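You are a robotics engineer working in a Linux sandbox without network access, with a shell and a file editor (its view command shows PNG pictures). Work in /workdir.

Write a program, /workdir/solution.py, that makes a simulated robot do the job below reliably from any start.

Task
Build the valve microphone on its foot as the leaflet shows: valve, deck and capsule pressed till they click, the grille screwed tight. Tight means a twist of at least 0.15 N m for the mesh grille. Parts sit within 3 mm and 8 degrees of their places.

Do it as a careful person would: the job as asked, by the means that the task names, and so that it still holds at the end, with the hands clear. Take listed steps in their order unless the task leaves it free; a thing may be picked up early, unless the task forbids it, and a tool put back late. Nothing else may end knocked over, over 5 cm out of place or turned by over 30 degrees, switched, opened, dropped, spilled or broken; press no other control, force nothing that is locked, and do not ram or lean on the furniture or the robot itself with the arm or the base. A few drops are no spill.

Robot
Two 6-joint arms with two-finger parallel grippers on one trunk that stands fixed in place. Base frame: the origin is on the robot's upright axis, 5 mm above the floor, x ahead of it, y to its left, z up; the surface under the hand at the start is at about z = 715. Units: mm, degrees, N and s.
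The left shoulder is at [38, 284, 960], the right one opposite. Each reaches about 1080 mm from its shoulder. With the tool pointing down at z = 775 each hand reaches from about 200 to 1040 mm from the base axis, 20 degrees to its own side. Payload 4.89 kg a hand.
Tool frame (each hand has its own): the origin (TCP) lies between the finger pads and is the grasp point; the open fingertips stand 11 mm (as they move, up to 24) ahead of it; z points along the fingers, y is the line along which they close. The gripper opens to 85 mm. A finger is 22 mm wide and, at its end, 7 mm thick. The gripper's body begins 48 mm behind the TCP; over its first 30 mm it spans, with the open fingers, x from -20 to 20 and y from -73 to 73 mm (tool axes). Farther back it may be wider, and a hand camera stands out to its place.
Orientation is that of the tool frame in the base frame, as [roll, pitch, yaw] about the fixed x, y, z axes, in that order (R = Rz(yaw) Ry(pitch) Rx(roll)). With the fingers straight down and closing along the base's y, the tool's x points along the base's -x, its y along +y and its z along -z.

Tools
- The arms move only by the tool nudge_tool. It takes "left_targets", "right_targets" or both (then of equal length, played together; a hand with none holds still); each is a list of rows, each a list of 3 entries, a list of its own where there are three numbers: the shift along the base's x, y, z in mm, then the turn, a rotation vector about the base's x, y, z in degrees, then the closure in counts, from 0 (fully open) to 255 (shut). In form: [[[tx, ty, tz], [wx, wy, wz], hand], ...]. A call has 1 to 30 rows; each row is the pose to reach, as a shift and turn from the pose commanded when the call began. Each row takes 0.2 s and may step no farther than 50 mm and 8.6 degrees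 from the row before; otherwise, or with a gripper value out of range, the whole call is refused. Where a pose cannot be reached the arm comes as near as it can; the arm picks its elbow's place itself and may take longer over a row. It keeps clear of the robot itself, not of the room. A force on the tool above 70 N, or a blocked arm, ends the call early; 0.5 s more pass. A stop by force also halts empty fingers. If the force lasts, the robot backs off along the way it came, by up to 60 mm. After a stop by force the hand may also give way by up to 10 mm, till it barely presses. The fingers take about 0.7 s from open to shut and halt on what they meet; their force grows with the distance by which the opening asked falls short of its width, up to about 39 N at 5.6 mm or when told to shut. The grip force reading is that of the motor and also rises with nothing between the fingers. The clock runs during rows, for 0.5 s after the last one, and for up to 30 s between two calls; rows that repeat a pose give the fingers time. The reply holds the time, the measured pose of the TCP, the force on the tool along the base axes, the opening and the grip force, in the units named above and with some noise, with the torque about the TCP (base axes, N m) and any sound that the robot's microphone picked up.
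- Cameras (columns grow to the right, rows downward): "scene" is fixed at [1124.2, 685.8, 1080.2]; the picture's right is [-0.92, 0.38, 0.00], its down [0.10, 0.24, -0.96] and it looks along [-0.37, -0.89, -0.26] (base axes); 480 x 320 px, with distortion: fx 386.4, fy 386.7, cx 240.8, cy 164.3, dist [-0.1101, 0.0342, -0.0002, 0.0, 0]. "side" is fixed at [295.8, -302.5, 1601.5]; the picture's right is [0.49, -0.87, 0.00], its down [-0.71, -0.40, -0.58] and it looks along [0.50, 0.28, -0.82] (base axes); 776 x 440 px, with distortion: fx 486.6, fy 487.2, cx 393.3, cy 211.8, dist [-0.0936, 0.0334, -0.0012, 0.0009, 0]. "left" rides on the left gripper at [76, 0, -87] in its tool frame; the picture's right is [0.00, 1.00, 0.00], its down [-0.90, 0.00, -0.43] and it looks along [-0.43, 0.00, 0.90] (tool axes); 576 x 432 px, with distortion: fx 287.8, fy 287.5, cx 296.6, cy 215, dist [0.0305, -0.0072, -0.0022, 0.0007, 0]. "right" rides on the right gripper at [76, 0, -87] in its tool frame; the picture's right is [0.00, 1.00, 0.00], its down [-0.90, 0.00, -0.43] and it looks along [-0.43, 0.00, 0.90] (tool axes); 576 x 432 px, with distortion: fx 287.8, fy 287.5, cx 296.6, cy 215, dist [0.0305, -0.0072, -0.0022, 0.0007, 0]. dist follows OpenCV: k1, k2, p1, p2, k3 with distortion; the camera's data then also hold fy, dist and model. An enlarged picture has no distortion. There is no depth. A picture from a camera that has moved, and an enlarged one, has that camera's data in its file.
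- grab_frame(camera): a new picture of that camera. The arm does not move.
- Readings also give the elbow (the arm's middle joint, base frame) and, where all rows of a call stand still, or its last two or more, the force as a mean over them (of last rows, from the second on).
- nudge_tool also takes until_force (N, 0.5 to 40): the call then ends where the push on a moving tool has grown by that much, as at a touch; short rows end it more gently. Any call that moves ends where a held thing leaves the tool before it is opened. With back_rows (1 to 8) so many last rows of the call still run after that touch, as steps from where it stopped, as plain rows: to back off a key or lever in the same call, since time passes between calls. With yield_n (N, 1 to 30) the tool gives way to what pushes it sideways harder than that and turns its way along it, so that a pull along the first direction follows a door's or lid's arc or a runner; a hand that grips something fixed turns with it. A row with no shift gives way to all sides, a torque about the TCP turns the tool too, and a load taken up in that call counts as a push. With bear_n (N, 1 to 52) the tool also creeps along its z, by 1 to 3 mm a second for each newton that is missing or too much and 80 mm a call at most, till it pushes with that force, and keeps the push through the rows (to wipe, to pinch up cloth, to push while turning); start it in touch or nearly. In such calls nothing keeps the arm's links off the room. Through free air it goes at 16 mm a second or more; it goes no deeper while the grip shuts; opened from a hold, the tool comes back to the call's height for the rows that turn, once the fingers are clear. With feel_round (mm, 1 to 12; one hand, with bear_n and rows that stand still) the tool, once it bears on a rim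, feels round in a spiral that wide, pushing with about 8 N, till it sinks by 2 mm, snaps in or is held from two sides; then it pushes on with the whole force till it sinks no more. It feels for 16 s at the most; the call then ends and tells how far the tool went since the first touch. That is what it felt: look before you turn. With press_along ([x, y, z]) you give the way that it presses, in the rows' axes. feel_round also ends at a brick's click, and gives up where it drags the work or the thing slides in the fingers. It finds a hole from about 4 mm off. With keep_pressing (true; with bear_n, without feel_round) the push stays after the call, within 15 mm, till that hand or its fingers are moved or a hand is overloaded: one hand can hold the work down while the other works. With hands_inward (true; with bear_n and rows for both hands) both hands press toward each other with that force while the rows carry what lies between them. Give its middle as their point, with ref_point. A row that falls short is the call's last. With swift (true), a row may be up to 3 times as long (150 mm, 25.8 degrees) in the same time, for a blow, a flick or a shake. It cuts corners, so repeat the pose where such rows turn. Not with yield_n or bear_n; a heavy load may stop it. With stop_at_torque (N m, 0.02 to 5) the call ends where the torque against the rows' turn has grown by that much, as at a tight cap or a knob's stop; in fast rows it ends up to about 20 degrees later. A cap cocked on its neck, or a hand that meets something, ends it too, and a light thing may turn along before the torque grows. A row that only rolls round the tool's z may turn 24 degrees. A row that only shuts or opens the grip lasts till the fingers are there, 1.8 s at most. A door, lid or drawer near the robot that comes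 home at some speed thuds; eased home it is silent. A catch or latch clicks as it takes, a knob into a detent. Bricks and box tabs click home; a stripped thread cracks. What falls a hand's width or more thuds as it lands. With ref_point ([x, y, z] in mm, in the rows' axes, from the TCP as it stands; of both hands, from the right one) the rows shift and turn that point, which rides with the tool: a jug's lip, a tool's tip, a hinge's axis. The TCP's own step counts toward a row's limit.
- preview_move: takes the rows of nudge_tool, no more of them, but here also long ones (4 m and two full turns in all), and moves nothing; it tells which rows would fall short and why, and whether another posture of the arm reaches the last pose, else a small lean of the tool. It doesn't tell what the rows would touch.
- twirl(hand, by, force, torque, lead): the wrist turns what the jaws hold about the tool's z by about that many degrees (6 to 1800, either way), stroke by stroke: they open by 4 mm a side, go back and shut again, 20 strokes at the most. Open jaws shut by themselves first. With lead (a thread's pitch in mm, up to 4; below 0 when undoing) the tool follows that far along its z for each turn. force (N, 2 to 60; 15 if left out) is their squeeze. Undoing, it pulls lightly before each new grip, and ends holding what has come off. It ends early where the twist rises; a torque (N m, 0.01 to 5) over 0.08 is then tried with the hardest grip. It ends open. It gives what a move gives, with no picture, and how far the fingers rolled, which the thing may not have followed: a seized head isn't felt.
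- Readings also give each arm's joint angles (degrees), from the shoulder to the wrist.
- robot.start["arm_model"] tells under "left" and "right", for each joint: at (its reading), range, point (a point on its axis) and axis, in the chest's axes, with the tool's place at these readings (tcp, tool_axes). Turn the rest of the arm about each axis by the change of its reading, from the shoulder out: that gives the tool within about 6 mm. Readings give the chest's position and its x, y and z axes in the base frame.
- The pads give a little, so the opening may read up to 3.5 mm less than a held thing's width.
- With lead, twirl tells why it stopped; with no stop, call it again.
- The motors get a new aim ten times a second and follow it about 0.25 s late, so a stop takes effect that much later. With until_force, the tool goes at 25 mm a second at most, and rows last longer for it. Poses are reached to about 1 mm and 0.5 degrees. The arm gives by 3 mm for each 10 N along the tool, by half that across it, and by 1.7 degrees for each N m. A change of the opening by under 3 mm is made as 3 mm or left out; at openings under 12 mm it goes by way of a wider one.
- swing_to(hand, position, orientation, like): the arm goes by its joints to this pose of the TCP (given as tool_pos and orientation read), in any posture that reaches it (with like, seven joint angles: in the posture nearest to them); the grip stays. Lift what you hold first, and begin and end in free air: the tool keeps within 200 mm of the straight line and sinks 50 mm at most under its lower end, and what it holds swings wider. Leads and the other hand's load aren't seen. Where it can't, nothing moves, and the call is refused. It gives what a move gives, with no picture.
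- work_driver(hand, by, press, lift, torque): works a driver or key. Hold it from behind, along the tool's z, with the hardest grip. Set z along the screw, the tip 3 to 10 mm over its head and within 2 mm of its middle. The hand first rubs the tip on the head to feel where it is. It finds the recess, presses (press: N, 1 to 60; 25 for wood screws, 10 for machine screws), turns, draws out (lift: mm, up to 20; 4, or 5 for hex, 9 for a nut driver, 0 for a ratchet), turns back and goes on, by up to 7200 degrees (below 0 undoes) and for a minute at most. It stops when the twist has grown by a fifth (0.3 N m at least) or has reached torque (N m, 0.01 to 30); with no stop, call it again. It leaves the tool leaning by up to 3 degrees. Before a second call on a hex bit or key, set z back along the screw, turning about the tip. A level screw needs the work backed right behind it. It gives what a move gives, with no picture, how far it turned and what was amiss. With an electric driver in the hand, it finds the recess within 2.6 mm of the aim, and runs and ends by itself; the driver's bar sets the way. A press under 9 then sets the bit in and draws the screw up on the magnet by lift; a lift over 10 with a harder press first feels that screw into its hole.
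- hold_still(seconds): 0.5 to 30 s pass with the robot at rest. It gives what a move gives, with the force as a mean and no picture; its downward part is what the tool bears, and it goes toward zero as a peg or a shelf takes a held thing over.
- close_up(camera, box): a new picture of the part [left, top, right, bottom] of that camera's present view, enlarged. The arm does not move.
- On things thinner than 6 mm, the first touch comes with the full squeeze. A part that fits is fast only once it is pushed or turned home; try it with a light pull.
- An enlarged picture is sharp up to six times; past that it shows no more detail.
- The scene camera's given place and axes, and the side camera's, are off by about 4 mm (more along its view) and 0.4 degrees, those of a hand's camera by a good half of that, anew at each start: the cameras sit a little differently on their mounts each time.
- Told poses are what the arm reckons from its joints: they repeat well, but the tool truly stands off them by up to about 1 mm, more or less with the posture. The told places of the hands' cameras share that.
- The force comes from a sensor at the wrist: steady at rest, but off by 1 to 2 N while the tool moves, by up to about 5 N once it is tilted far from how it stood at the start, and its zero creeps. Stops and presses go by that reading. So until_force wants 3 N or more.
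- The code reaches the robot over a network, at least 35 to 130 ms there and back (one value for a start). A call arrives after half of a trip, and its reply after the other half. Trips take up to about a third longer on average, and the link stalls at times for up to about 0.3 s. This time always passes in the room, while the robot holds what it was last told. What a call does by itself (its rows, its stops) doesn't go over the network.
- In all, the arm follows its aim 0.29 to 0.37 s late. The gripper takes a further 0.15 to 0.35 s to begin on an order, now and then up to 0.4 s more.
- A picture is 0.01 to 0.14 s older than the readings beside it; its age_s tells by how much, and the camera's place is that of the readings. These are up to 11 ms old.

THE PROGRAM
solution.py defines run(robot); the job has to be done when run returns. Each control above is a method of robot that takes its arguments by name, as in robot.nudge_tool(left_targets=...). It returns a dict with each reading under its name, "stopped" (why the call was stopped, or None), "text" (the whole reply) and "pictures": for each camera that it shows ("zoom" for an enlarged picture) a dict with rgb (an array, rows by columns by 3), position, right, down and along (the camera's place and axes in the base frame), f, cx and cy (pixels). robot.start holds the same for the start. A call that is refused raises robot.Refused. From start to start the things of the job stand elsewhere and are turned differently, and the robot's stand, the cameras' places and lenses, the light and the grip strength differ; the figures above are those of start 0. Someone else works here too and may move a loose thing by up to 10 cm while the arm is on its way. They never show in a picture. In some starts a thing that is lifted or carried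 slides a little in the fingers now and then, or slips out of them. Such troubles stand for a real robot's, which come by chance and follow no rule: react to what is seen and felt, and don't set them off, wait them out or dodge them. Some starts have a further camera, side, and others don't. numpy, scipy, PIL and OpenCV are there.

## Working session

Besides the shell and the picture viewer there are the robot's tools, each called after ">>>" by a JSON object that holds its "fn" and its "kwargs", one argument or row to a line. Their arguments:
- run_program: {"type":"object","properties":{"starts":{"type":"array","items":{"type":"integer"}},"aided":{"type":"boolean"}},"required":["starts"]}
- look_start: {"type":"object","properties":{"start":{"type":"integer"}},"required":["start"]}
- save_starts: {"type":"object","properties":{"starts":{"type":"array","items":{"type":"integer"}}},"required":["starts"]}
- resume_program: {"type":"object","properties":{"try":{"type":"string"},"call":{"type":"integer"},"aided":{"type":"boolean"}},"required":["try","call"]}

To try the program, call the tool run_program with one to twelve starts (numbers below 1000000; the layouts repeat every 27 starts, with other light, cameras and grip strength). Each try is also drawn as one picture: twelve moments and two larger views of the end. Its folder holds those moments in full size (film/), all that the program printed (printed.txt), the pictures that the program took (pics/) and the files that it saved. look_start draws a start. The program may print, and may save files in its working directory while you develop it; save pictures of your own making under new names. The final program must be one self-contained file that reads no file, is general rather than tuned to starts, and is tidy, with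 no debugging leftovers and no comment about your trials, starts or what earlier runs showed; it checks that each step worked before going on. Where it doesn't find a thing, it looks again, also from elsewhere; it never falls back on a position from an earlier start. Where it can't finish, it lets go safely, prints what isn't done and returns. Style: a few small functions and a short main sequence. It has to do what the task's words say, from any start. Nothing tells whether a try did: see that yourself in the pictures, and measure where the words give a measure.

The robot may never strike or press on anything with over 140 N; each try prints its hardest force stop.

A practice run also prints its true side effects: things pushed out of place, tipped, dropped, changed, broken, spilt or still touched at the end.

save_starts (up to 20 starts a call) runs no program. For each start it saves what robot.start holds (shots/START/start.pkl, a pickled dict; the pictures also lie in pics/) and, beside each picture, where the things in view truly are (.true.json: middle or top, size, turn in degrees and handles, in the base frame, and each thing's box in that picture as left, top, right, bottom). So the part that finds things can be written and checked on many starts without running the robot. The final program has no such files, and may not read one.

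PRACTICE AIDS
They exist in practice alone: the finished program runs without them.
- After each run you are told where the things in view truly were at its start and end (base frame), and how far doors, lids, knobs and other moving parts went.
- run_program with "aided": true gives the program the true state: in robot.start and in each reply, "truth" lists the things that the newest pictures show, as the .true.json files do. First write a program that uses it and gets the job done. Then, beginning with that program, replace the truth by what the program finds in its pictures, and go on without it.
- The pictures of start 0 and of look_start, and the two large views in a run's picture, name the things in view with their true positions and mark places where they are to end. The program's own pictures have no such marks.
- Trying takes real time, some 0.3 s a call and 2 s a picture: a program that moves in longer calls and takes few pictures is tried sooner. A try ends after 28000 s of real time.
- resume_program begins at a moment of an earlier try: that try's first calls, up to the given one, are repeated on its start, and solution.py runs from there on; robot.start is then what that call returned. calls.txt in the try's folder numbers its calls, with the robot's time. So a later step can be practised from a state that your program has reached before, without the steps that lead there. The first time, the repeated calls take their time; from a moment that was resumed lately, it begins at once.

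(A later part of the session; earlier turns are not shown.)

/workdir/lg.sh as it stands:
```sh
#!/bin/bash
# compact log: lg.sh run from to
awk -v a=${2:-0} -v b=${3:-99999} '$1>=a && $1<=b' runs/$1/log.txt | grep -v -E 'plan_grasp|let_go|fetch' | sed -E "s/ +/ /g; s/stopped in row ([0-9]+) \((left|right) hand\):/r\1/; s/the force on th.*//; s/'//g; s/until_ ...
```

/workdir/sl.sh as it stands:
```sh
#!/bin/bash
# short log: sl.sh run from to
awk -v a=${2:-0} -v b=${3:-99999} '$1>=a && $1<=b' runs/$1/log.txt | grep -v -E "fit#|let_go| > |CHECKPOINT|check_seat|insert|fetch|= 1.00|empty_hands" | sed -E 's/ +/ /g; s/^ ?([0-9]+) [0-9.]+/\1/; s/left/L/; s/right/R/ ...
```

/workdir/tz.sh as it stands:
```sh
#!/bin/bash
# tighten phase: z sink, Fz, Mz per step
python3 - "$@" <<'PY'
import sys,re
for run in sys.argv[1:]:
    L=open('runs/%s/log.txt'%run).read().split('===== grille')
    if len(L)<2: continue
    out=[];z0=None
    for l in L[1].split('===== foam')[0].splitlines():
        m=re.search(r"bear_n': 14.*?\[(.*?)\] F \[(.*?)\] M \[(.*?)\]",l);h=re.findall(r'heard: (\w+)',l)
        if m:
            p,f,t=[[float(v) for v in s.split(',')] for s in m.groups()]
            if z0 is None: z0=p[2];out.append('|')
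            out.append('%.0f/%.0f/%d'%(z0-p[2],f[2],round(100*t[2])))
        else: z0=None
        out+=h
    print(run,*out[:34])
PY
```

>>> {"fn": "run_program", "kwargs": {
  "starts": [97,95,82,84,85,86,88,91,93,94]
}}

```text
start 97: the program ran to its end; ended at 909 s after 508 calls; force stops 0; side effects: none; picture: runs/092_start97/film.png
truly, at the start (base frame, mm): transformer can middle [966.0, -395.0, 751.0], turned -92.0 degrees; round circuit card middle [1040.0, -278.0, 735.0], turned -41.0 degrees; trim ring middle [640.0, -114.0, 733.0], turned 122.0 degrees; body tube middle [553.0, -308.0, 751.0], turned -93.0 degrees; foam windscreen middle [683.0, -360.0, 765.0], turned -173.0 degrees; miniature valve middle [910.0, -257.0, 762.0], turned 177.0 degrees; capsule deck middle [852.0, -129.0, 737.0], turned -121.0 degrees; microphone capsule middle [1043.0, -151.0, 738.0], turned -12.0 degrees; mesh grille middle [572.0, -222.0, 753.0], turned 169.0 degrees; coiled lead middle [397.0, -620.0, 1138.0], turned -93.0 degrees; yellow duster middle [477.0, -415.0, 746.0], its own corners [[383.0, -411.0, 729.0], [489.0, -402.0, 729.0], [569.0, -487.0, 729.0], [392.0, -476.0, 729.0]], 30% lying open; microphone leaflet middle [846.0, -594.0, 861.0], turned 178.0 degrees; microphone foot middle [807.0, -251.0, 805.0], turned 177.0 degrees
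truly, at the end (base frame, mm): transformer can middle [807.0, -251.0, 799.0], turned -14.0 degrees; round circuit card middle [807.0, -251.0, 817.0], turned -2.0 degrees; trim ring middle [807.0, -251.0, 788.0], turned -151.0 degrees; body tube middle [806.0, -251.0, 833.0], turned -80.0 degrees; foam windscreen middle [807.0, -251.0, 913.0], turned -172.0 degrees; miniature valve middle [807.0, -251.0, 835.0], turned 116.0 degrees; capsule deck middle [807.0, -251.0, 873.0], turned 176.0 degrees; microphone capsule middle [807.0, -251.0, 884.0], turned -85.0 degrees; mesh grille middle [807.0, -251.0, 898.0], turned 169.0 degrees; coiled lead middle [397.0, -620.0, 1138.0], turned -93.0 degrees; yellow duster middle [477.0, -415.0, 746.0], its own corners [[383.0, -411.0, 729.0], [489.0, -402.0, 729.0], [569.0, -487.0, 729.0], [392.0, -476.0, 729.0]], 30% lying open
built 9 t 908.7 real 1110 gril@368 foam@471 MB 252

start 95: the program ran to its end; ended at 1244 s after 710 calls; force stops 0; side effects: none; picture: runs/092_start95/film.png
truly, at the start (base frame, mm): transformer can middle [996.0, -200.0, 736.0], turned -92.0 degrees; round circuit card middle [984.0, -56.0, 732.0], turned 87.0 degrees; trim ring middle [518.0, -225.0, 730.0], turned -39.0 degrees; body tube middle [639.0, -278.0, 780.0], turned -143.0 degrees; foam windscreen middle [577.0, -81.0, 760.0], turned -35.0 degrees; miniature valve middle [869.0, -180.0, 760.0], turned 178.0 degrees; capsule deck middle [860.0, -27.0, 734.0], turned 24.0 degrees; microphone capsule middle [950.0, -299.0, 747.0], turned 99.0 degrees; mesh grille middle [633.0, -173.0, 763.0], turned 163.0 degrees; yellow duster middle [444.0, -346.0, 743.0], its own corners [[350.0, -343.0, 726.0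], [455.0, -332.0, 726.0], [537.0, -416.0, 726.0], [360.0, -408.0, 726.0]], 30% lying open; coiled lead middle [367.0, -552.0, 1135.0], turned -92.0 degrees; microphone foot middle [771.0, -176.0, 805.0], turned 178.0 degrees
truly, at the end (base frame, mm): transformer can middle [772.0, -176.0, 799.0], turned -66.0 degrees; round circuit card middle [772.0, -177.0, 818.0], turned 177.0 degrees; trim ring middle [772.0, -176.0, 787.0], turned -39.0 degrees; body tube middle [771.0, -177.0, 835.0], turned -163.0 degrees; foam windscreen middle [772.0, -176.0, 918.0], turned -158.0 degrees; miniature valve middle [772.0, -177.0, 836.0], turned -109.0 degrees; capsule deck middle [772.0, -176.0, 876.0], turned -3.0 degrees; microphone capsule middle [772.0, -176.0, 888.0], turned -135.0 degrees; mesh grille middle [772.0, -176.0, 903.0], turned -128.0 degrees; coiled lead middle [368.0, -553.0, 1135.0], turned -100.0 degrees
Mishap: the capsule has been moved
built 9 t 1243.8 real 1471 gril@509 foam@673 MB 276

start 82: the program ran to its end; ended at 873 s after 498 calls; force stops 0; side effects: none; picture: runs/092_start82/film.png
truly, at the start (base frame, mm): transformer can middle [813.0, 196.0, 737.0], turned -18.0 degrees; round circuit card middle [833.0, -6.0, 745.0], turned 118.0 degrees; trim ring middle [636.0, 220.0, 731.0], turned -92.0 degrees; body tube middle [629.0, 13.0, 779.0], turned -67.0 degrees; foam windscreen middle [574.0, 105.0, 752.0], turned 130.0 degrees; miniature valve middle [933.0, 96.0, 761.0], turned -178.0 degrees; capsule deck middle [958.0, -65.0, 735.0], turned 86.0 degrees; microphone capsule middle [919.0, 235.0, 736.0], turned 61.0 degrees; mesh grille middle [659.0, 107.0, 763.0], turned -98.0 degrees;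 coiled lead middle [454.0, -313.0, 1136.0], turned -88.0 degrees; yellow duster middle [514.0, -102.0, 744.0], its own corners [[421.0, -106.0, 727.0], [525.0, -87.0, 727.0], [613.0, -164.0, 727.0], [436.0, -170.0, 727.0]], 30% lying open; microphone foot middle [827.0, 92.0, 804.0], turned -178.0 degrees; microphone job board middle [828.0, 68.0, 732.0], turned -178.0 degrees
truly, at the end (base frame, mm): transformer can middle [828.0, 92.0, 798.0], turned 74.0 degrees; round circuit card middle [827.0, 92.0, 816.0], turned -178.0 degrees; trim ring middle [827.0, 92.0, 786.0], turned -124.0 degrees; body tube middle [828.0, 93.0, 832.0], turned -66.0 degrees; foam windscreen middle [828.0, 92.0, 912.0], turned 125.0 degrees; miniature valve middle [827.0, 92.0, 834.0], turned -159.0 degrees; capsule deck middle [828.0, 92.0, 872.0], turned -178.0 degrees; microphone capsule middle [828.0, 92.0, 883.0], turned 60.0 degrees; mesh grille middle [828.0, 92.0, 898.0], turned -31.0 degrees; coiled lead middle [454.0, -313.0, 1136.0], turned -88.0 degrees
built 9 t 872.5 real 1002 gril@381 foam@463 MB 253

start 84: the program ran to its end; ended at 923 s after 524 calls; force stops 0; side effects: none; picture: runs/092_start84/film.png
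truly, at the start (base frame, mm): transformer can middle [678.0, -178.0, 737.0], turned -49.0 degrees; round circuit card middle [740.0, 138.0, 739.0], turned 80.0 degrees; trim ring middle [591.0, 90.0, 743.0], turned -126.0 degrees; body tube middle [506.0, -44.0, 769.0], turned 90.0 degrees; foam windscreen middle [664.0, -79.0, 764.0], turned 154.0 degrees; miniature valve middle [874.0, 36.0, 761.0], turned -174.0 degrees; capsule deck middle [945.0, 78.0, 747.0], turned 35.0 degrees; microphone capsule middle [888.0, -99.0, 748.0], turned -89.0 degrees; mesh grille middle [516.0, 52.0, 757.0], turned 97.0 degrees; coiled lead middle [423.0, -408.0, 1135.0], turned -84.0 degrees; yellow duster middle [468.0, -193.0, 743.0], its own corners [[375.0, -204.0, 726.0], [477.0, -178.0, 726.0], [571.0, -248.0, 726.0], [394.0, -267.0, 726.0]], 30% lying open
truly, at the end (base frame, mm): transformer can middle [766.0, 23.0, 801.0], turned 59.0 degrees; round circuit card middle [767.0, 23.0, 820.0], turned -175.0 degrees; trim ring middle [767.0, 23.0, 788.0], turned -29.0 degrees; body tube middle [767.0, 23.0, 837.0], turned 92.0 degrees; foam windscreen middle [767.0, 24.0, 923.0], turned 152.0 degrees; miniature valve middle [767.0, 23.0, 839.0], turned -40.0 degrees; capsule deck middle [767.0, 23.0, 880.0], turned 5.0 degrees; microphone capsule middle [767.0, 23.0, 892.0], turned -62.0 degrees; mesh grille middle [767.0, 23.0, 907.0], turned -37.0 degrees; coiled lead middle [423.0, -408.0, 1135.0], turned -84.0 degrees; yellow duster middle [468.0, -193.0, 743.0], its own corners [[375.0, -204.0, 726.0], [477.0, -178.0, 726.0], [571.0, -248.0, 726.0], [394.0, -267.0, 726.0]], 30% lying open
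built 9 t 923.2 real 1171 gril@383 foam@489 MB 253

start 85: the program ran to its end; ended at 924 s after 512 calls; force stops 0; side effects: none; picture: runs/092_start85/film.png
truly, at the start (base frame, mm): transformer can middle [958.0, -486.0, 733.0], turned -8.0 degrees; round circuit card middle [796.0, -172.0, 729.0], turned 115.0 degrees; trim ring middle [684.0, -398.0, 740.0], turned 102.0 degrees; body tube middle [548.0, -258.0, 765.0], turned -103.0 degrees; foam windscreen middle [639.0, -167.0, 749.0], turned 94.0 degrees; miniature valve middle [915.0, -320.0, 757.0], turned 174.0 degrees; capsule deck middle [1023.0, -261.0, 744.0], turned 25.0 degrees; microphone capsule middle [989.0, -411.0, 744.0], turned -7.0 degrees; mesh grille middle [613.0, -351.0, 760.0], turned 111.0 degrees; coiled lead middle [376.0, -654.0, 1132.0], turned -96.0 degrees; yellow duster middle [466.0, -454.0, 740.0], its own corners [[373.0, -445.0, 723.0], [479.0, -441.0, 723.0], [555.0, -530.0, 723.0], [379.0, -510.0, 723.0]], 30% lying open
truly, at the end (base frame, mm): transformer can middle [805.0, -307.0, 797.0], turned 95.0 degrees; round circuit card middle [805.0, -307.0, 815.0], turned 174.0 degrees; trim ring middle [805.0, -307.0, 785.0], turned 175.0 degrees; body tube middle [805.0, -306.0, 833.0], turned -103.0 degrees; foam windscreen middle [804.0, -307.0, 917.0], turned 89.0 degrees; miniature valve middle [805.0, -307.0, 834.0], turned -142.0 degrees; capsule deck middle [805.0, -307.0, 875.0], turned -6.0 degrees; microphone capsule middle [805.0, -307.0, 887.0], turned -3.0 degrees; mesh grille middle [805.0, -307.0, 902.0], turned 98.0 degrees; coiled lead middle [376.0, -654.0, 1132.0], turned -96.0 degrees; yellow duster middle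 [466.0, -454.0, 740.0], its own corners [[373.0, -445.0, 723.0], [479.0, -441.0, 723.0], [555.0, -530.0, 723.0], [379.0, -510.0, 723.0]], 30% lying open
built 9 t 924.4 real 1078 gril@397 foam@478 MB 257

start 86: the program ran to its end; ended at 1145 s after 722 calls; force stops 0; side effects: none; picture: runs/092_start86/film.png
truly, at the start (base frame, mm): transformer can middle [925.0, 124.0, 736.0], turned -77.0 degrees; round circuit card middle [1081.0, 325.0, 728.0], turned -33.0 degrees; trim ring middle [660.0, 278.0, 718.0], turned 33.0 degrees; body tube middle [783.0, 117.0, 765.0], turned -102.0 degrees; foam windscreen middle [876.0, 98.0, 750.0], turned -136.0 degrees; miniature valve middle [940.0, 305.0, 747.0], turned -136.0 degrees; capsule deck middle [821.0, 336.0, 729.0], turned -111.0 degrees; microphone capsule middle [1020.0, 452.0, 723.0], turned -102.0 degrees; mesh grille middle [605.0, 71.0, 738.0], turned 114.0 degrees; coiled lead middle [858.0, -320.0, 1124.0], turned -46.0 degrees; yellow duster middle [761.0, -122.0, 731.0], its own corners [[695.0, -188.0, 714.0], [760.0, -104.0, 714.0], [877.0, -102.0, 714.0], [749.0, -225.0, 715.0]], 30% lying open
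truly, at the end (base frame, mm): transformer can middle [866.0, 232.0, 784.0], turned -61.0 degrees; round circuit card middle [866.0, 232.0, 801.0], turned 44.0 degrees; trim ring middle [866.0, 232.0, 772.0], turned 4.0 degrees; body tube middle [866.0, 232.0, 817.0], turned -107.0 degrees; foam windscreen middle [866.0, 232.0, 896.0], turned -132.0 degrees; miniature valve middle [866.0, 232.0, 819.0], turned -47.0 degrees; capsule deck middle [866.0, 232.0, 857.0], turned -136.0 degrees; microphone capsule middle [866.0, 232.0, 868.0], turned -102.0 degrees; mesh grille middle [866.0, 232.0, 882.0], turned -158.0 degrees
Mishap: the card has been moved
Mishap: the foam slipped out of the fingers
built 9 t 1144.6 real 1351 gril@498 foam@597 MB 292

start 88: the program ran to its end; ended at 995 s after 608 calls; force stops 0; side effects: none; picture: runs/092_start88/film.png
truly, at the start (base frame, mm): transformer can middle [757.0, 415.0, 731.0], turned -156.0 degrees; round circuit card middle [937.0, 545.0, 727.0], turned -47.0 degrees; trim ring middle [639.0, 235.0, 734.0], turned 94.0 degrees; body tube middle [766.0, 122.0, 774.0], turned 159.0 degrees; foam windscreen middle [856.0, 158.0, 758.0], turned -132.0 degrees; miniature valve middle [901.0, 371.0, 755.0], turned -132.0 degrees; capsule deck middle [1038.0, 304.0, 741.0], turned 82.0 degrees; microphone capsule middle [950.0, 129.0, 729.0], turned -111.0 degrees; mesh grille middle [654.0, 97.0, 745.0], turned 176.0 degrees; yellow duster middle [753.0, -68.0, 737.0], its own corners [[692.0, -138.0, 720.0], [750.0, -50.0, 720.0], [867.0, -40.0, 720.0], [748.0, -172.0, 720.0]], 30% lying open; coiled lead middle [863.0, -258.0, 1130.0], turned -42.0 degrees; microphone foot middle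 [831.0, 293.0, 800.0], turned -132.0 degrees; microphone job board middle [851.0, 276.0, 726.0], turned -132.0 degrees
truly, at the end (base frame, mm): transformer can middle [832.0, 292.0, 794.0], turned -53.0 degrees; round circuit card middle [831.0, 292.0, 812.0], turned 48.0 degrees; trim ring middle [832.0, 293.0, 782.0], turned -1.0 degrees; body tube middle [832.0, 292.0, 829.0], turned 157.0 degrees; foam windscreen middle [832.0, 293.0, 913.0], turned -130.0 degrees; miniature valve middle [832.0, 292.0, 831.0], turned -27.0 degrees; capsule deck middle [832.0, 292.0, 871.0], turned 48.0 degrees; microphone capsule middle [832.0, 292.0, 883.0], turned -111.0 degrees; mesh grille middle [832.0, 292.0, 898.0], turned -33.0 degrees; coiled lead middle [863.0, -258.0, 1130.0], turned -42.0 degrees
Mishap: the fingers missed the can
built 9 t 995.2 real 1228 gril@480 foam@573 MB 279

start 91: the program ran to its end; ended at 892 s after 513 calls; force stops 0; side effects: none; picture: runs/092_start91/film.png
truly, at the start (base frame, mm): transformer can middle [970.0, -45.0, 724.0], turned 116.0 degrees; round circuit card middle [960.0, 30.0, 720.0], turned -97.0 degrees; trim ring middle [549.0, -179.0, 730.0], turned -148.0 degrees; body tube middle [649.0, -283.0, 768.0], turned 77.0 degrees; foam windscreen middle [763.0, -223.0, 751.0], turned 59.0 degrees; miniature valve middle [798.0, 1.0, 748.0], turned -131.0 degrees; capsule deck middle [778.0, 174.0, 722.0], turned -82.0 degrees; microphone capsule middle [680.0, 28.0, 723.0], turned -97.0 degrees; mesh grille middle [658.0, -182.0, 750.0], turned 29.0 degrees; yellow duster middle [657.0, -441.0, 730.0], its own corners [[597.0, -513.0, 714.0], [654.0, -423.0, 714.0], [771.0, -411.0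, 714.0], [654.0, -545.0, 714.0]], 30% lying open; coiled lead middle [771.0, -629.0, 1123.0], turned -41.0 degrees; microphone foot middle [729.0, -79.0, 793.0], turned -131.0 degrees; microphone job board middle [748.0, -96.0, 719.0], turned -131.0 degrees
truly, at the end (base frame, mm): transformer can middle [730.0, -81.0, 787.0], turned -173.0 degrees; round circuit card middle [730.0, -81.0, 805.0], turned -131.0 degrees; trim ring middle [729.0, -80.0, 775.0], turned -152.0 degrees; body tube middle [730.0, -80.0, 822.0], turned 112.0 degrees; foam windscreen middle [729.0, -80.0, 906.0], turned 61.0 degrees; miniature valve middle [730.0, -81.0, 824.0], turned -136.0 degrees; capsule deck middle [730.0, -80.0, 864.0], turned -132.0 degrees; microphone capsule middle [730.0, -80.0, 876.0], turned 52.0 degrees; mesh grille middle [730.0, -80.0, 891.0], turned 3.0 degrees
built 9 t 892.1 real 1079 gril@386 foam@477 MB 256

start 93: the program ran to its end; ended at 1028 s after 652 calls; force stops 0; side effects: none; picture: runs/092_start93/film.png
truly, at the start (base frame, mm): transformer can middle [1016.0, 275.0, 737.0], turned 36.0 degrees; round circuit card middle [759.0, 449.0, 734.0], turned -53.0 degrees; trim ring middle [619.0, 400.0, 732.0], turned -56.0 degrees; body tube middle [708.0, 166.0, 780.0], turned 22.0 degrees; foam windscreen middle [830.0, 204.0, 764.0], turned -139.0 degrees; miniature valve middle [897.0, 407.0, 761.0], turned -139.0 degrees; capsule deck middle [898.0, 183.0, 742.0], turned 57.0 degrees; microphone capsule middle [1017.0, 378.0, 748.0], turned -40.0 degrees; mesh grille middle [663.0, 235.0, 763.0], turned 109.0 degrees; coiled lead middle [784.0, -211.0, 1137.0], turned -49.0 degrees; yellow duster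 middle [698.0, -8.0, 745.0], its own corners [[628.0, -70.0, 728.0], [698.0, 10.0, 728.0], [815.0, 5.0, 728.0], [680.0, -111.0, 728.0]], 30% lying open
truly, at the end (base frame, mm): transformer can middle [821.0, 339.0, 798.0], turned -151.0 degrees; round circuit card middle [821.0, 340.0, 815.0], turned 41.0 degrees; trim ring middle [821.0, 340.0, 786.0], turned -10.0 degrees; body tube middle [822.0, 341.0, 832.0], turned 18.0 degrees; foam windscreen middle [821.0, 339.0, 911.0], turned -132.0 degrees; miniature valve middle [821.0, 340.0, 833.0], turned 160.0 degrees; capsule deck middle [821.0, 340.0, 872.0], turned 42.0 degrees; microphone capsule middle [821.0, 340.0, 883.0], turned -39.0 degrees; mesh grille middle [821.0, 340.0, 897.0], turned -11.0 degrees; coiled lead middle [784.0, -211.0, 1137.0], turned -49.0 degrees
Mishap: the card is not where it was
built 9 t 1028.0 real 1302 gril@527 foam@616 MB 319

start 94: the program ran to its end; ended at 1119 s after 604 calls; force stops 0; side effects: none; picture: runs/092_start94/film.png
truly, at the start (base frame, mm): transformer can middle [858.0, 97.0, 730.0], turned -150.0 degrees; round circuit card middle [970.0, -69.0, 738.0], turned 140.0 degrees; trim ring middle [611.0, -159.0, 736.0], turned 126.0 degrees; body tube middle [589.0, -281.0, 761.0], turned 71.0 degrees; foam windscreen middle [755.0, -256.0, 757.0], turned -132.0 degrees; miniature valve middle [865.0, -47.0, 753.0], turned -137.0 degrees; capsule deck middle [932.0, 48.0, 736.0], turned 90.0 degrees; microphone capsule middle [861.0, 12.0, 741.0], turned 16.0 degrees; mesh grille middle [652.0, -244.0, 756.0], turned 137.0 degrees; yellow duster middle [677.0, -467.0, 737.0], its own corners [[609.0, -531.0, 721.0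], [675.0, -449.0, 721.0], [792.0, -450.0, 721.0], [662.0, -570.0, 721.0]], 30% lying open; coiled lead middle [768.0, -667.0, 1130.0], turned -47.0 degrees; microphone foot middle [789.0, -117.0, 797.0], turned -137.0 degrees; microphone job board middle [806.0, -134.0, 726.0], turned -137.0 degrees; capsule holder middle [930.0, -117.0, 736.0], turned -137.0 degrees; microphone leaflet middle [1074.0, -311.0, 852.0], turned -142.0 degrees
truly, at the end (base frame, mm): transformer can middle [791.0, -117.0, 791.0], turned -119.0 degrees; round circuit card middle [791.0, -117.0, 809.0], turned -136.0 degrees; trim ring middle [791.0, -117.0, 779.0], turned 173.0 degrees; body tube middle [790.0, -116.0, 825.0], turned 81.0 degrees; foam windscreen middle [791.0, -116.0, 906.0], turned -120.0 degrees; miniature valve middle [791.0, -117.0, 827.0], turned -157.0 degrees; capsule deck middle [791.0, -117.0, 866.0], turned 43.0 degrees; microphone capsule middle [791.0, -117.0, 877.0], turned 15.0 degrees; mesh grille middle [791.0, -117.0, 891.0], turned 148.0 degrees; coiled lead middle [768.0, -667.0, 1130.0], turned -47.0 degrees
Mishap: the deck does not go into its place
built 9 t 1118.9 real 1509 gril@481 foam@569 MB 261
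```

```bash
cd /workdir && mkdir -p bak/c14 && cp src/*.py bak/c14/ && sed -i "s/bear_n': 14/bear_n': (?:14|7)/" tz.sh && ./tz.sh 092_start{97,95,82,84,85,86,88,91,93,94}; for s in 97 95 82 84 85 86 88 91 93 94; do echo -n "$s: "; grep -c "pop" runs/092_start$s/log.txt; grep -E "blocked|!!" runs/092_start$s/log.txt | cut -c1-220; done
```

```text
092_start97 | 0/12/-8 1/13/-4 2/14/6 2/7/14 1/11/-6 2/12/1 2/13/5 -3/15/10 -3/15/15 -2/15/15 -2/13/15 -2/15/15 -2/15/16 -2/14/16 -2/14/15 -2/14/5 -2/14/15 -2/14/15 -2/14/32 -1/14/53
092_start95 pop snap | 0/14/-8 1/13/-10 2/12/-9 3/8/12 3/13/3 4/14/-1 -1/15/3 -1/14/4 0/13/-4 0/7/7 1/12/4 2/13/-5 2/13/-4 3/7/14 3/15/19 3/15/21 3/14/23 3/14/15 -2/17/24 -2/14/22 -2/14/19 -2/14/19 -2/14/21 -2/14/22 -2/14/44
092_start82 | 0/16/12 0/14/13 0/14/14 0/14/15 0/14/16 0/14/18 0/14/18 0/14/17 1/14/21 1/14/19 1/14/20 1/14/18 1/14/28 1/14/43
092_start84 | 0/12/11 3/11/12 -1/12/1 -0/13/11 -0/13/16 2/11/13 4/12/14 -2/15/6 -1/14/12 -1/14/17 -1/14/18 -1/13/19 -1/13/21 -1/15/22 -1/13/21 -1/14/23 -1/15/22 -1/14/25 -1/14/25
092_start85 pop snap | 0/14/18 0/14/19 0/14/19 0/14/18 0/14/19 0/14/18 0/13/18 0/13/35
092_start86 pop snap | 0/15/13 0/14/15 0/13/15 0/15/13 0/14/14 0/13/14 1/13/24 2/15/37
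092_start88 | 0/12/4 2/12/14 3/11/-1 5/12/-1 2/11/2 4/12/3 0/16/14 0/14/16 0/14/17 0/13/18 0/13/18 0/15/18 0/13/18 0/15/17 0/14/18 0/13/19 0/15/34
092_start91 | 0/13/17 0/14/17 1/14/16 2/14/17 2/14/17 2/14/16 2/14/28 3/14/29 3/13/26 4/14/18 5/13/18 0/15/55
092_start93 | 0/13/10 0/15/10 -0/14/11 -0/14/12 -0/15/14 -0/15/13 -0/15/15 -0/14/15 -0/14/14 -0/14/15 0/14/16 0/14/15 0/14/34
092_start94 pop snap | 0/14/5 1/13/7 1/13/12 2/13/8 2/13/4 3/14/1 3/14/17 3/13/15 3/15/15 3/13/15 3/14/15 3/13/15 3/14/16 4/14/38
97: 0
95: 1
 312  561.5    !! Lost the capsule has been moved 
82: 0
84: 0
85: 1
86: 1
 209  315.4    !! Lost the card has been moved 
 611 1027.7    !! Lost the foam slipped out of the fingers 
88: 0
 167  252.8    !! Lost the fingers missed the can 
91: 0
93: 0
 266  380.5    !! Lost the card is not where it was 
94: 1
 343  628.0   !! Trouble the deck does not go into its place 
```

```bash
cd /workdir && ./sl.sh 092_start94 | cut -c1-2500; grep -n "===== deck" runs/092_start94/log.txt
```

```text
6 map_bench|90 find_foot|111 find_parts|162 R 0.9780488319450038 {'foot': [790.0, -116.0, 797.0], 'ring': [611.0, -160.0, 736.0], |163 ===== can|163 examine R can|169 pick R can 15/13 f1|177 lower R|189 way 1 ev 42|189 way -1 ev 36|190 way 1 ev 40|190 way -1 ev 34|191 ===== card|191 examine R card|196 pick R card 30/15 f1|204 lower R|218 ===== valve|218 examine R valve|224 pick R valve 0/6 f1|232 lower R|245 press R valve|257 ===== deck|257 examine R deck|263 pick R deck 45/23 f1|271 show_underside R|275 lower R|292 lower R|309 lower R|326 lower R|343 !! Trouble the deck does not go into its place |345 set_down R|351 ===== deck|351 examine R deck|356 pick R deck 0/6 f1|364 show_underside R|368 lower R|386 ===== capsule|386 examine R capsule|392 pick R capsule 8/9 f1|400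 lower R|412 press R capsule|424 ===== ring|424 examine R ring|429 pick R ring -137/24 f1|437 lower R|452 ===== tube|452 examine R tube|458 pick R tube 0/8 f1|466 lower R|481 ===== grille|481 examine R grille|488 pick R grille 0/5 f1|496 lower R|508 screw R grille|569 ===== foam|569 examine R foam|575 pick R foam 0/6 f1|584 lower R
100: 257  387.0  ===== deck
180: 351  642.6  ===== deck
```

```bash
cd /workdir && W=150 ./lg.sh 092_start94 257 310; W=150 ./lg.sh 092_start94 356 386
```

```text
 257 387.0 CHECKPOINT deck MB 261 real 503
 257 387.0 ===== deck
 257 387.0 examine right deck
 263 399.9 fit#65 fit_nearby deck 2 0.91 [0.22 -0.57 -0.46] [-0.38 0.14 -0.] sw 0.08
 263 399.9 fit#67 fit_nearby deck 2 0.74 [-0.24 -0.58 0.49] [0.37 0.1 0.] sw 0.07
 263 399.9 fit#69 examine deck 2 0.91 [-0.02 0. 0.03] [-0.02 0.06 -0.] sw 0.09
 263 399.9 pick right deck grip(tilt 45 cost 23) 1.00
 266 406.9 fit#70 pick deck 1 0.90 [0.11 0.05 0.39] [-0.07 0.18 0.] sw 0.27
 266 406.9 fit#72 pick deck 3 0.86 [0.19 -0.06 0.34] [-0.1 0.08 0.] sw 0.12
 270 413.1 fit#73 fit_in_hand deck 1 0.83 [-0.04 0.07 -0.19] [0.22 -0.25 0.] sw 0.13
 270 413.1 fit#74 fit_in_hand deck 1 0.83 [-0.06 0.08 -0.18] [0.31 -0.24 0.] sw 0.13
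 271 415.7 show_underside right
 274 423.6 fit#75 show_underside deck 1 0.78 [-0.3 -0.16 -1.64] [0.02 0. 0.] sw 0.15
 274 423.6 fit#76 keyed deck 1 0.79 [-0.01 0.04 -0.06] [0.07 -0.07 -0.76] sw 0.15
 275 428.8 insert right
 275 428.8 lower right
 278 434.6 fit#77 fit_in_hand deck 1 0.82 [2.38 0.14 -0.36] [0.1 2.43 -0.] sw 0.04
 278 434.6 fit#78 fit_in_hand deck 1 0.84 [2.9 0.05 -0.45] [0.09 2.37 -0.] sw 0.12
 279 434.6 fit#79 check_foot foot 1 0.73 [-0.11 -0.36 -0.04] [-0. 0. 0.23] sw -0.20
 281 436.0 fit#80 fit_in_hand deck 1 0.81 [0.36 -0.05 -0.05] [0.01 -0.03 0.] sw 0.03
 281 436.0 fit#81 fit_in_hand deck 1 0.81 [0.41 -0.05 -0.05] [0.01 -0.03 0.] sw 0.04
 282 436.0 fit#82 check_foot foot 1 0.75 [-0.54 0.12 -0.05] [-0. 0. 0.18] sw -0.40
 284 438.6 > r {uf: 4} [773.7,-109.4,888.9] F [1.8,-0.5,2.6] M [0.24,0.3,-0.03] w 37.6 r4 the force on t
 285 440.0 > r {uf: 9} [773.4,-109.9,888.9] F [1.5,-0.5,3.3] M [0.27,0.26,-0.02] w 37.6 r4 the force on t
 286 441.4 > r {uf: 9} [772.9,-109.8,889.0] F [2.0,-0.6,2.5] M [0.23,0.32,-0.02] w 37.6 r4 the force on t
 287 458.7 > r {bear_n: 9,feel_round: 1.5} [772.1,-110.7,888.9] F [4.0,0.1,10.1] M [0.13,0.18,-0.09] w 37.6 
 288 460.0 > r {uf: 9} [771.9,-110.7,889.0] F [2.2,-0.9,3.5] M [0.23,0.36,-0.04] w 37.6 r4 the force on t
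 289 477.3 > r {bear_n: 9,feel_round: 2.5} [775.1,-114.7,888.9] F [1.6,-0.2,8.2] M [0.19,0.3,-0.05] w 37.6 
 290 478.6 > r {uf: 9} [774.7,-114.8,888.9] F [0.9,-0.5,3.5] M [0.25,0.34,-0.05] w 37.6 r4 the force on t
 292 481.1 fit#83 check_foot foot 1 0.73 [0.81 -0. -0.01] [-0. 0. 0.06] sw -0.49
 292 481.1 lower right
 295 483.7 fit#84 fit_in_hand deck 1 0.79 [0.08 0.01 0.04] [0.04 -0.25 0.] sw 0.02
 295 483.7 fit#85 fit_in_hand deck 1 0.79 [0.09 0.01 0.04] [0.05 -0.25 0.] sw 0.03
 296 483.7 fit#86 check_foot foot 1 0.70 [-0.24 0.09 0.07] [-0. 0. -0.04] sw -0.19
 298 485.0 fit#87 fit_in_hand deck 1 0.80 [-0.05 -0.03 0.01] [-0.01 0.02 0.] sw 0.03
 298 485.0 fit#88 fit_in_hand deck 1 0.80 [-0.05 -0.03 0.01] [-0.02 0.02 0.] sw 0.02
 299 485.0 fit#89 check_foot foot 1 0.68 [-0.03 -0.17 -0.06] [-0. 0. 0.03] sw -0.44
 301 487.6 > r {uf: 4} [773.9,-110.9,889.0] F [1.7,-0.5,3.1] M [0.29,0.33,-0.03] w 37.6 r4 the force on t
 302 489.0 > r {uf: 9} [773.7,-110.7,889.0] F [1.4,-0.5,3.4] M [0.3,0.31,0.0] w 37.6 r4 the force on t
 303 490.4 > r {uf: 9} [773.6,-110.5,889.0] F [2.0,-0.9,3.5] M [0.29,0.29,0.01] w 37.6 r4 the force on t
 304 507.7 > r {bear_n: 9,feel_round: 1.5} [772.9,-112.4,888.8] F [1.4,-2.6,10.3] M [0.14,0.25,-0.08] w 37.6 
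 305 509.1 > r {uf: 9} [772.9,-112.0,888.9] F [1.9,-0.5,3.6] M [0.29,0.33,-0.06] w 37.6 r4 the force on t
 306 526.3 > r {bear_n: 9,feel_round: 2.5} [771.8,-112.9,889.1] F [2.5,-2.6,9.1] M [0.24,0.22,-0.11] w 37.6 
 307 527.6 > r {uf: 9} [771.5,-112.6,889.2] F [2.0,-0.6,4.3] M [0.31,0.31,-0.02] w 37.6 r4 the force on t
 309 530.1 fit#90 check_foot foot 1 0.71 [0.44 -0.1 -0.02] [-0. 0. -0.08] sw -0.59
 309 530.1 lower right
 356 651.6 fit#106 fit_nearby deck 2 0.91 [-0.1 0.22 0.23] [0.04 -0.07 -0.] sw -0.10
 356 651.6 fit#108 fit_nearby deck 2 0.85 [0.15 0.22 -0.29] [-0.04 -0.08 0.] sw -0.16
 356 651.6 fit#110 examine deck 2 0.90 [0.04 -0.01 -0.06] [0. 0. -0.] sw -0.10
 356 651.6 pick right deck grip(tilt 0 cost 6) 1.00
 359 659.0 fit#111 pick deck 1 0.90 [-0.28 -0.11 -0.05] [0. -0. 0.] sw -0.05
 359 659.0 fit#113 pick deck 3 0.88 [-0.1 -0.07 -0.26] [-0. -0. 0.] sw -0.02
 363 665.8 fit#114 fit_in_hand deck 1 0.84 [0.2 -0.18 0.65] [-0.01 -0.68 -0.] sw 0.34
 363 665.8 fit#115 fit_in_hand deck 1 0.84 [-0.06 -0.17 1.] [-0.03 -0.69 -0.] sw -0.01
 364 668.5 show_underside right
 367 676.5 fit#116 show_underside deck 1 0.77 [-1.59 0.61 -1.09] [0.19 1.38 0.] sw 0.34
 367 676.5 fit#117 keyed deck 1 0.83 [0.02 -0.04 -0.08] [0.02 -0.01 -0.78] sw 0.34
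 368 681.7 insert right
 368 681.7 lower right
 371 686.5 fit#118 fit_in_hand deck 1 0.81 [0.01 -0. -0.06] [0.02 0.04 -0.] sw 0.33
 371 686.5 fit#119 fit_in_hand deck 1 0.81 [0.01 0. -0.06] [0.03 0.04 -0.] sw 0.34
 372 686.5 fit#120 check_foot foot 1 0.71 [0.14 0.29 0.04] [-0. 0. 0.34] sw -0.18
 374 687.9 fit#121 fit_in_hand deck 1 0.80 [-0.01 0. 0.01] [0.01 -0. 0.] sw 0.33
 374 687.9 fit#122 fit_in_hand deck 1 0.80 [-0. 0. 0.01] [0.03 0. 0.] sw 0.33
 375 687.9 fit#123 check_foot foot 1 0.70 [-0.4 -0.04 0.02] [-0. 0. 0.18] sw -0.04
 377 690.6 > r {uf: 4} [790.3,-117.1,887.1] F [0.1,-0.6,0.9] M [0.09,0.02,-0.06] w 38.9 r4 the force on t
 378 691.9 > r {uf: 9} [790.3,-117.0,887.0] F [-0.1,-0.3,1.6] M [0.06,0.02,-0.13] w 38.9 r4 the force on t
 379 693.3 > r {uf: 9} [790.1,-117.0,886.5] F [-0.6,-0.1,0.4] M [0.03,0.0,-0.06] w 38.9 r4 the force on t
 380 710.8 > r {bear_n: 9,feel_round: 1.5} [789.9,-117.0,883.4] F [0.5,-0.7,8.4] M [0.07,-0.02,0.0] w 38.9 
 381 712.2 > heard: snap r {uf: 9} [790.2,-117.2,882.4] F [1.0,-0.8,0.3] M [0.13,-0.02,-0.02] w 38.9 r4 the force on t
 383 715.0 check_seat right deck 5.00
 384 715.0 fit#124 check_seat deck 1 0.92 [0.02 0.09 0.25] [-0.01 -0.05 -0.] sw 0.33
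 384 715.0 check_seat right deck 2.50
 385 715.0 fit#125 check_seat deck 1 0.92 [0.04 0.14 -0.13] [0.02 0. -0.] sw 0.33
 386 716.5 CHECKPOINT capsule MB 261 real 1084
 386 716.5 ===== capsule
 386 716.5 examine right capsule
```

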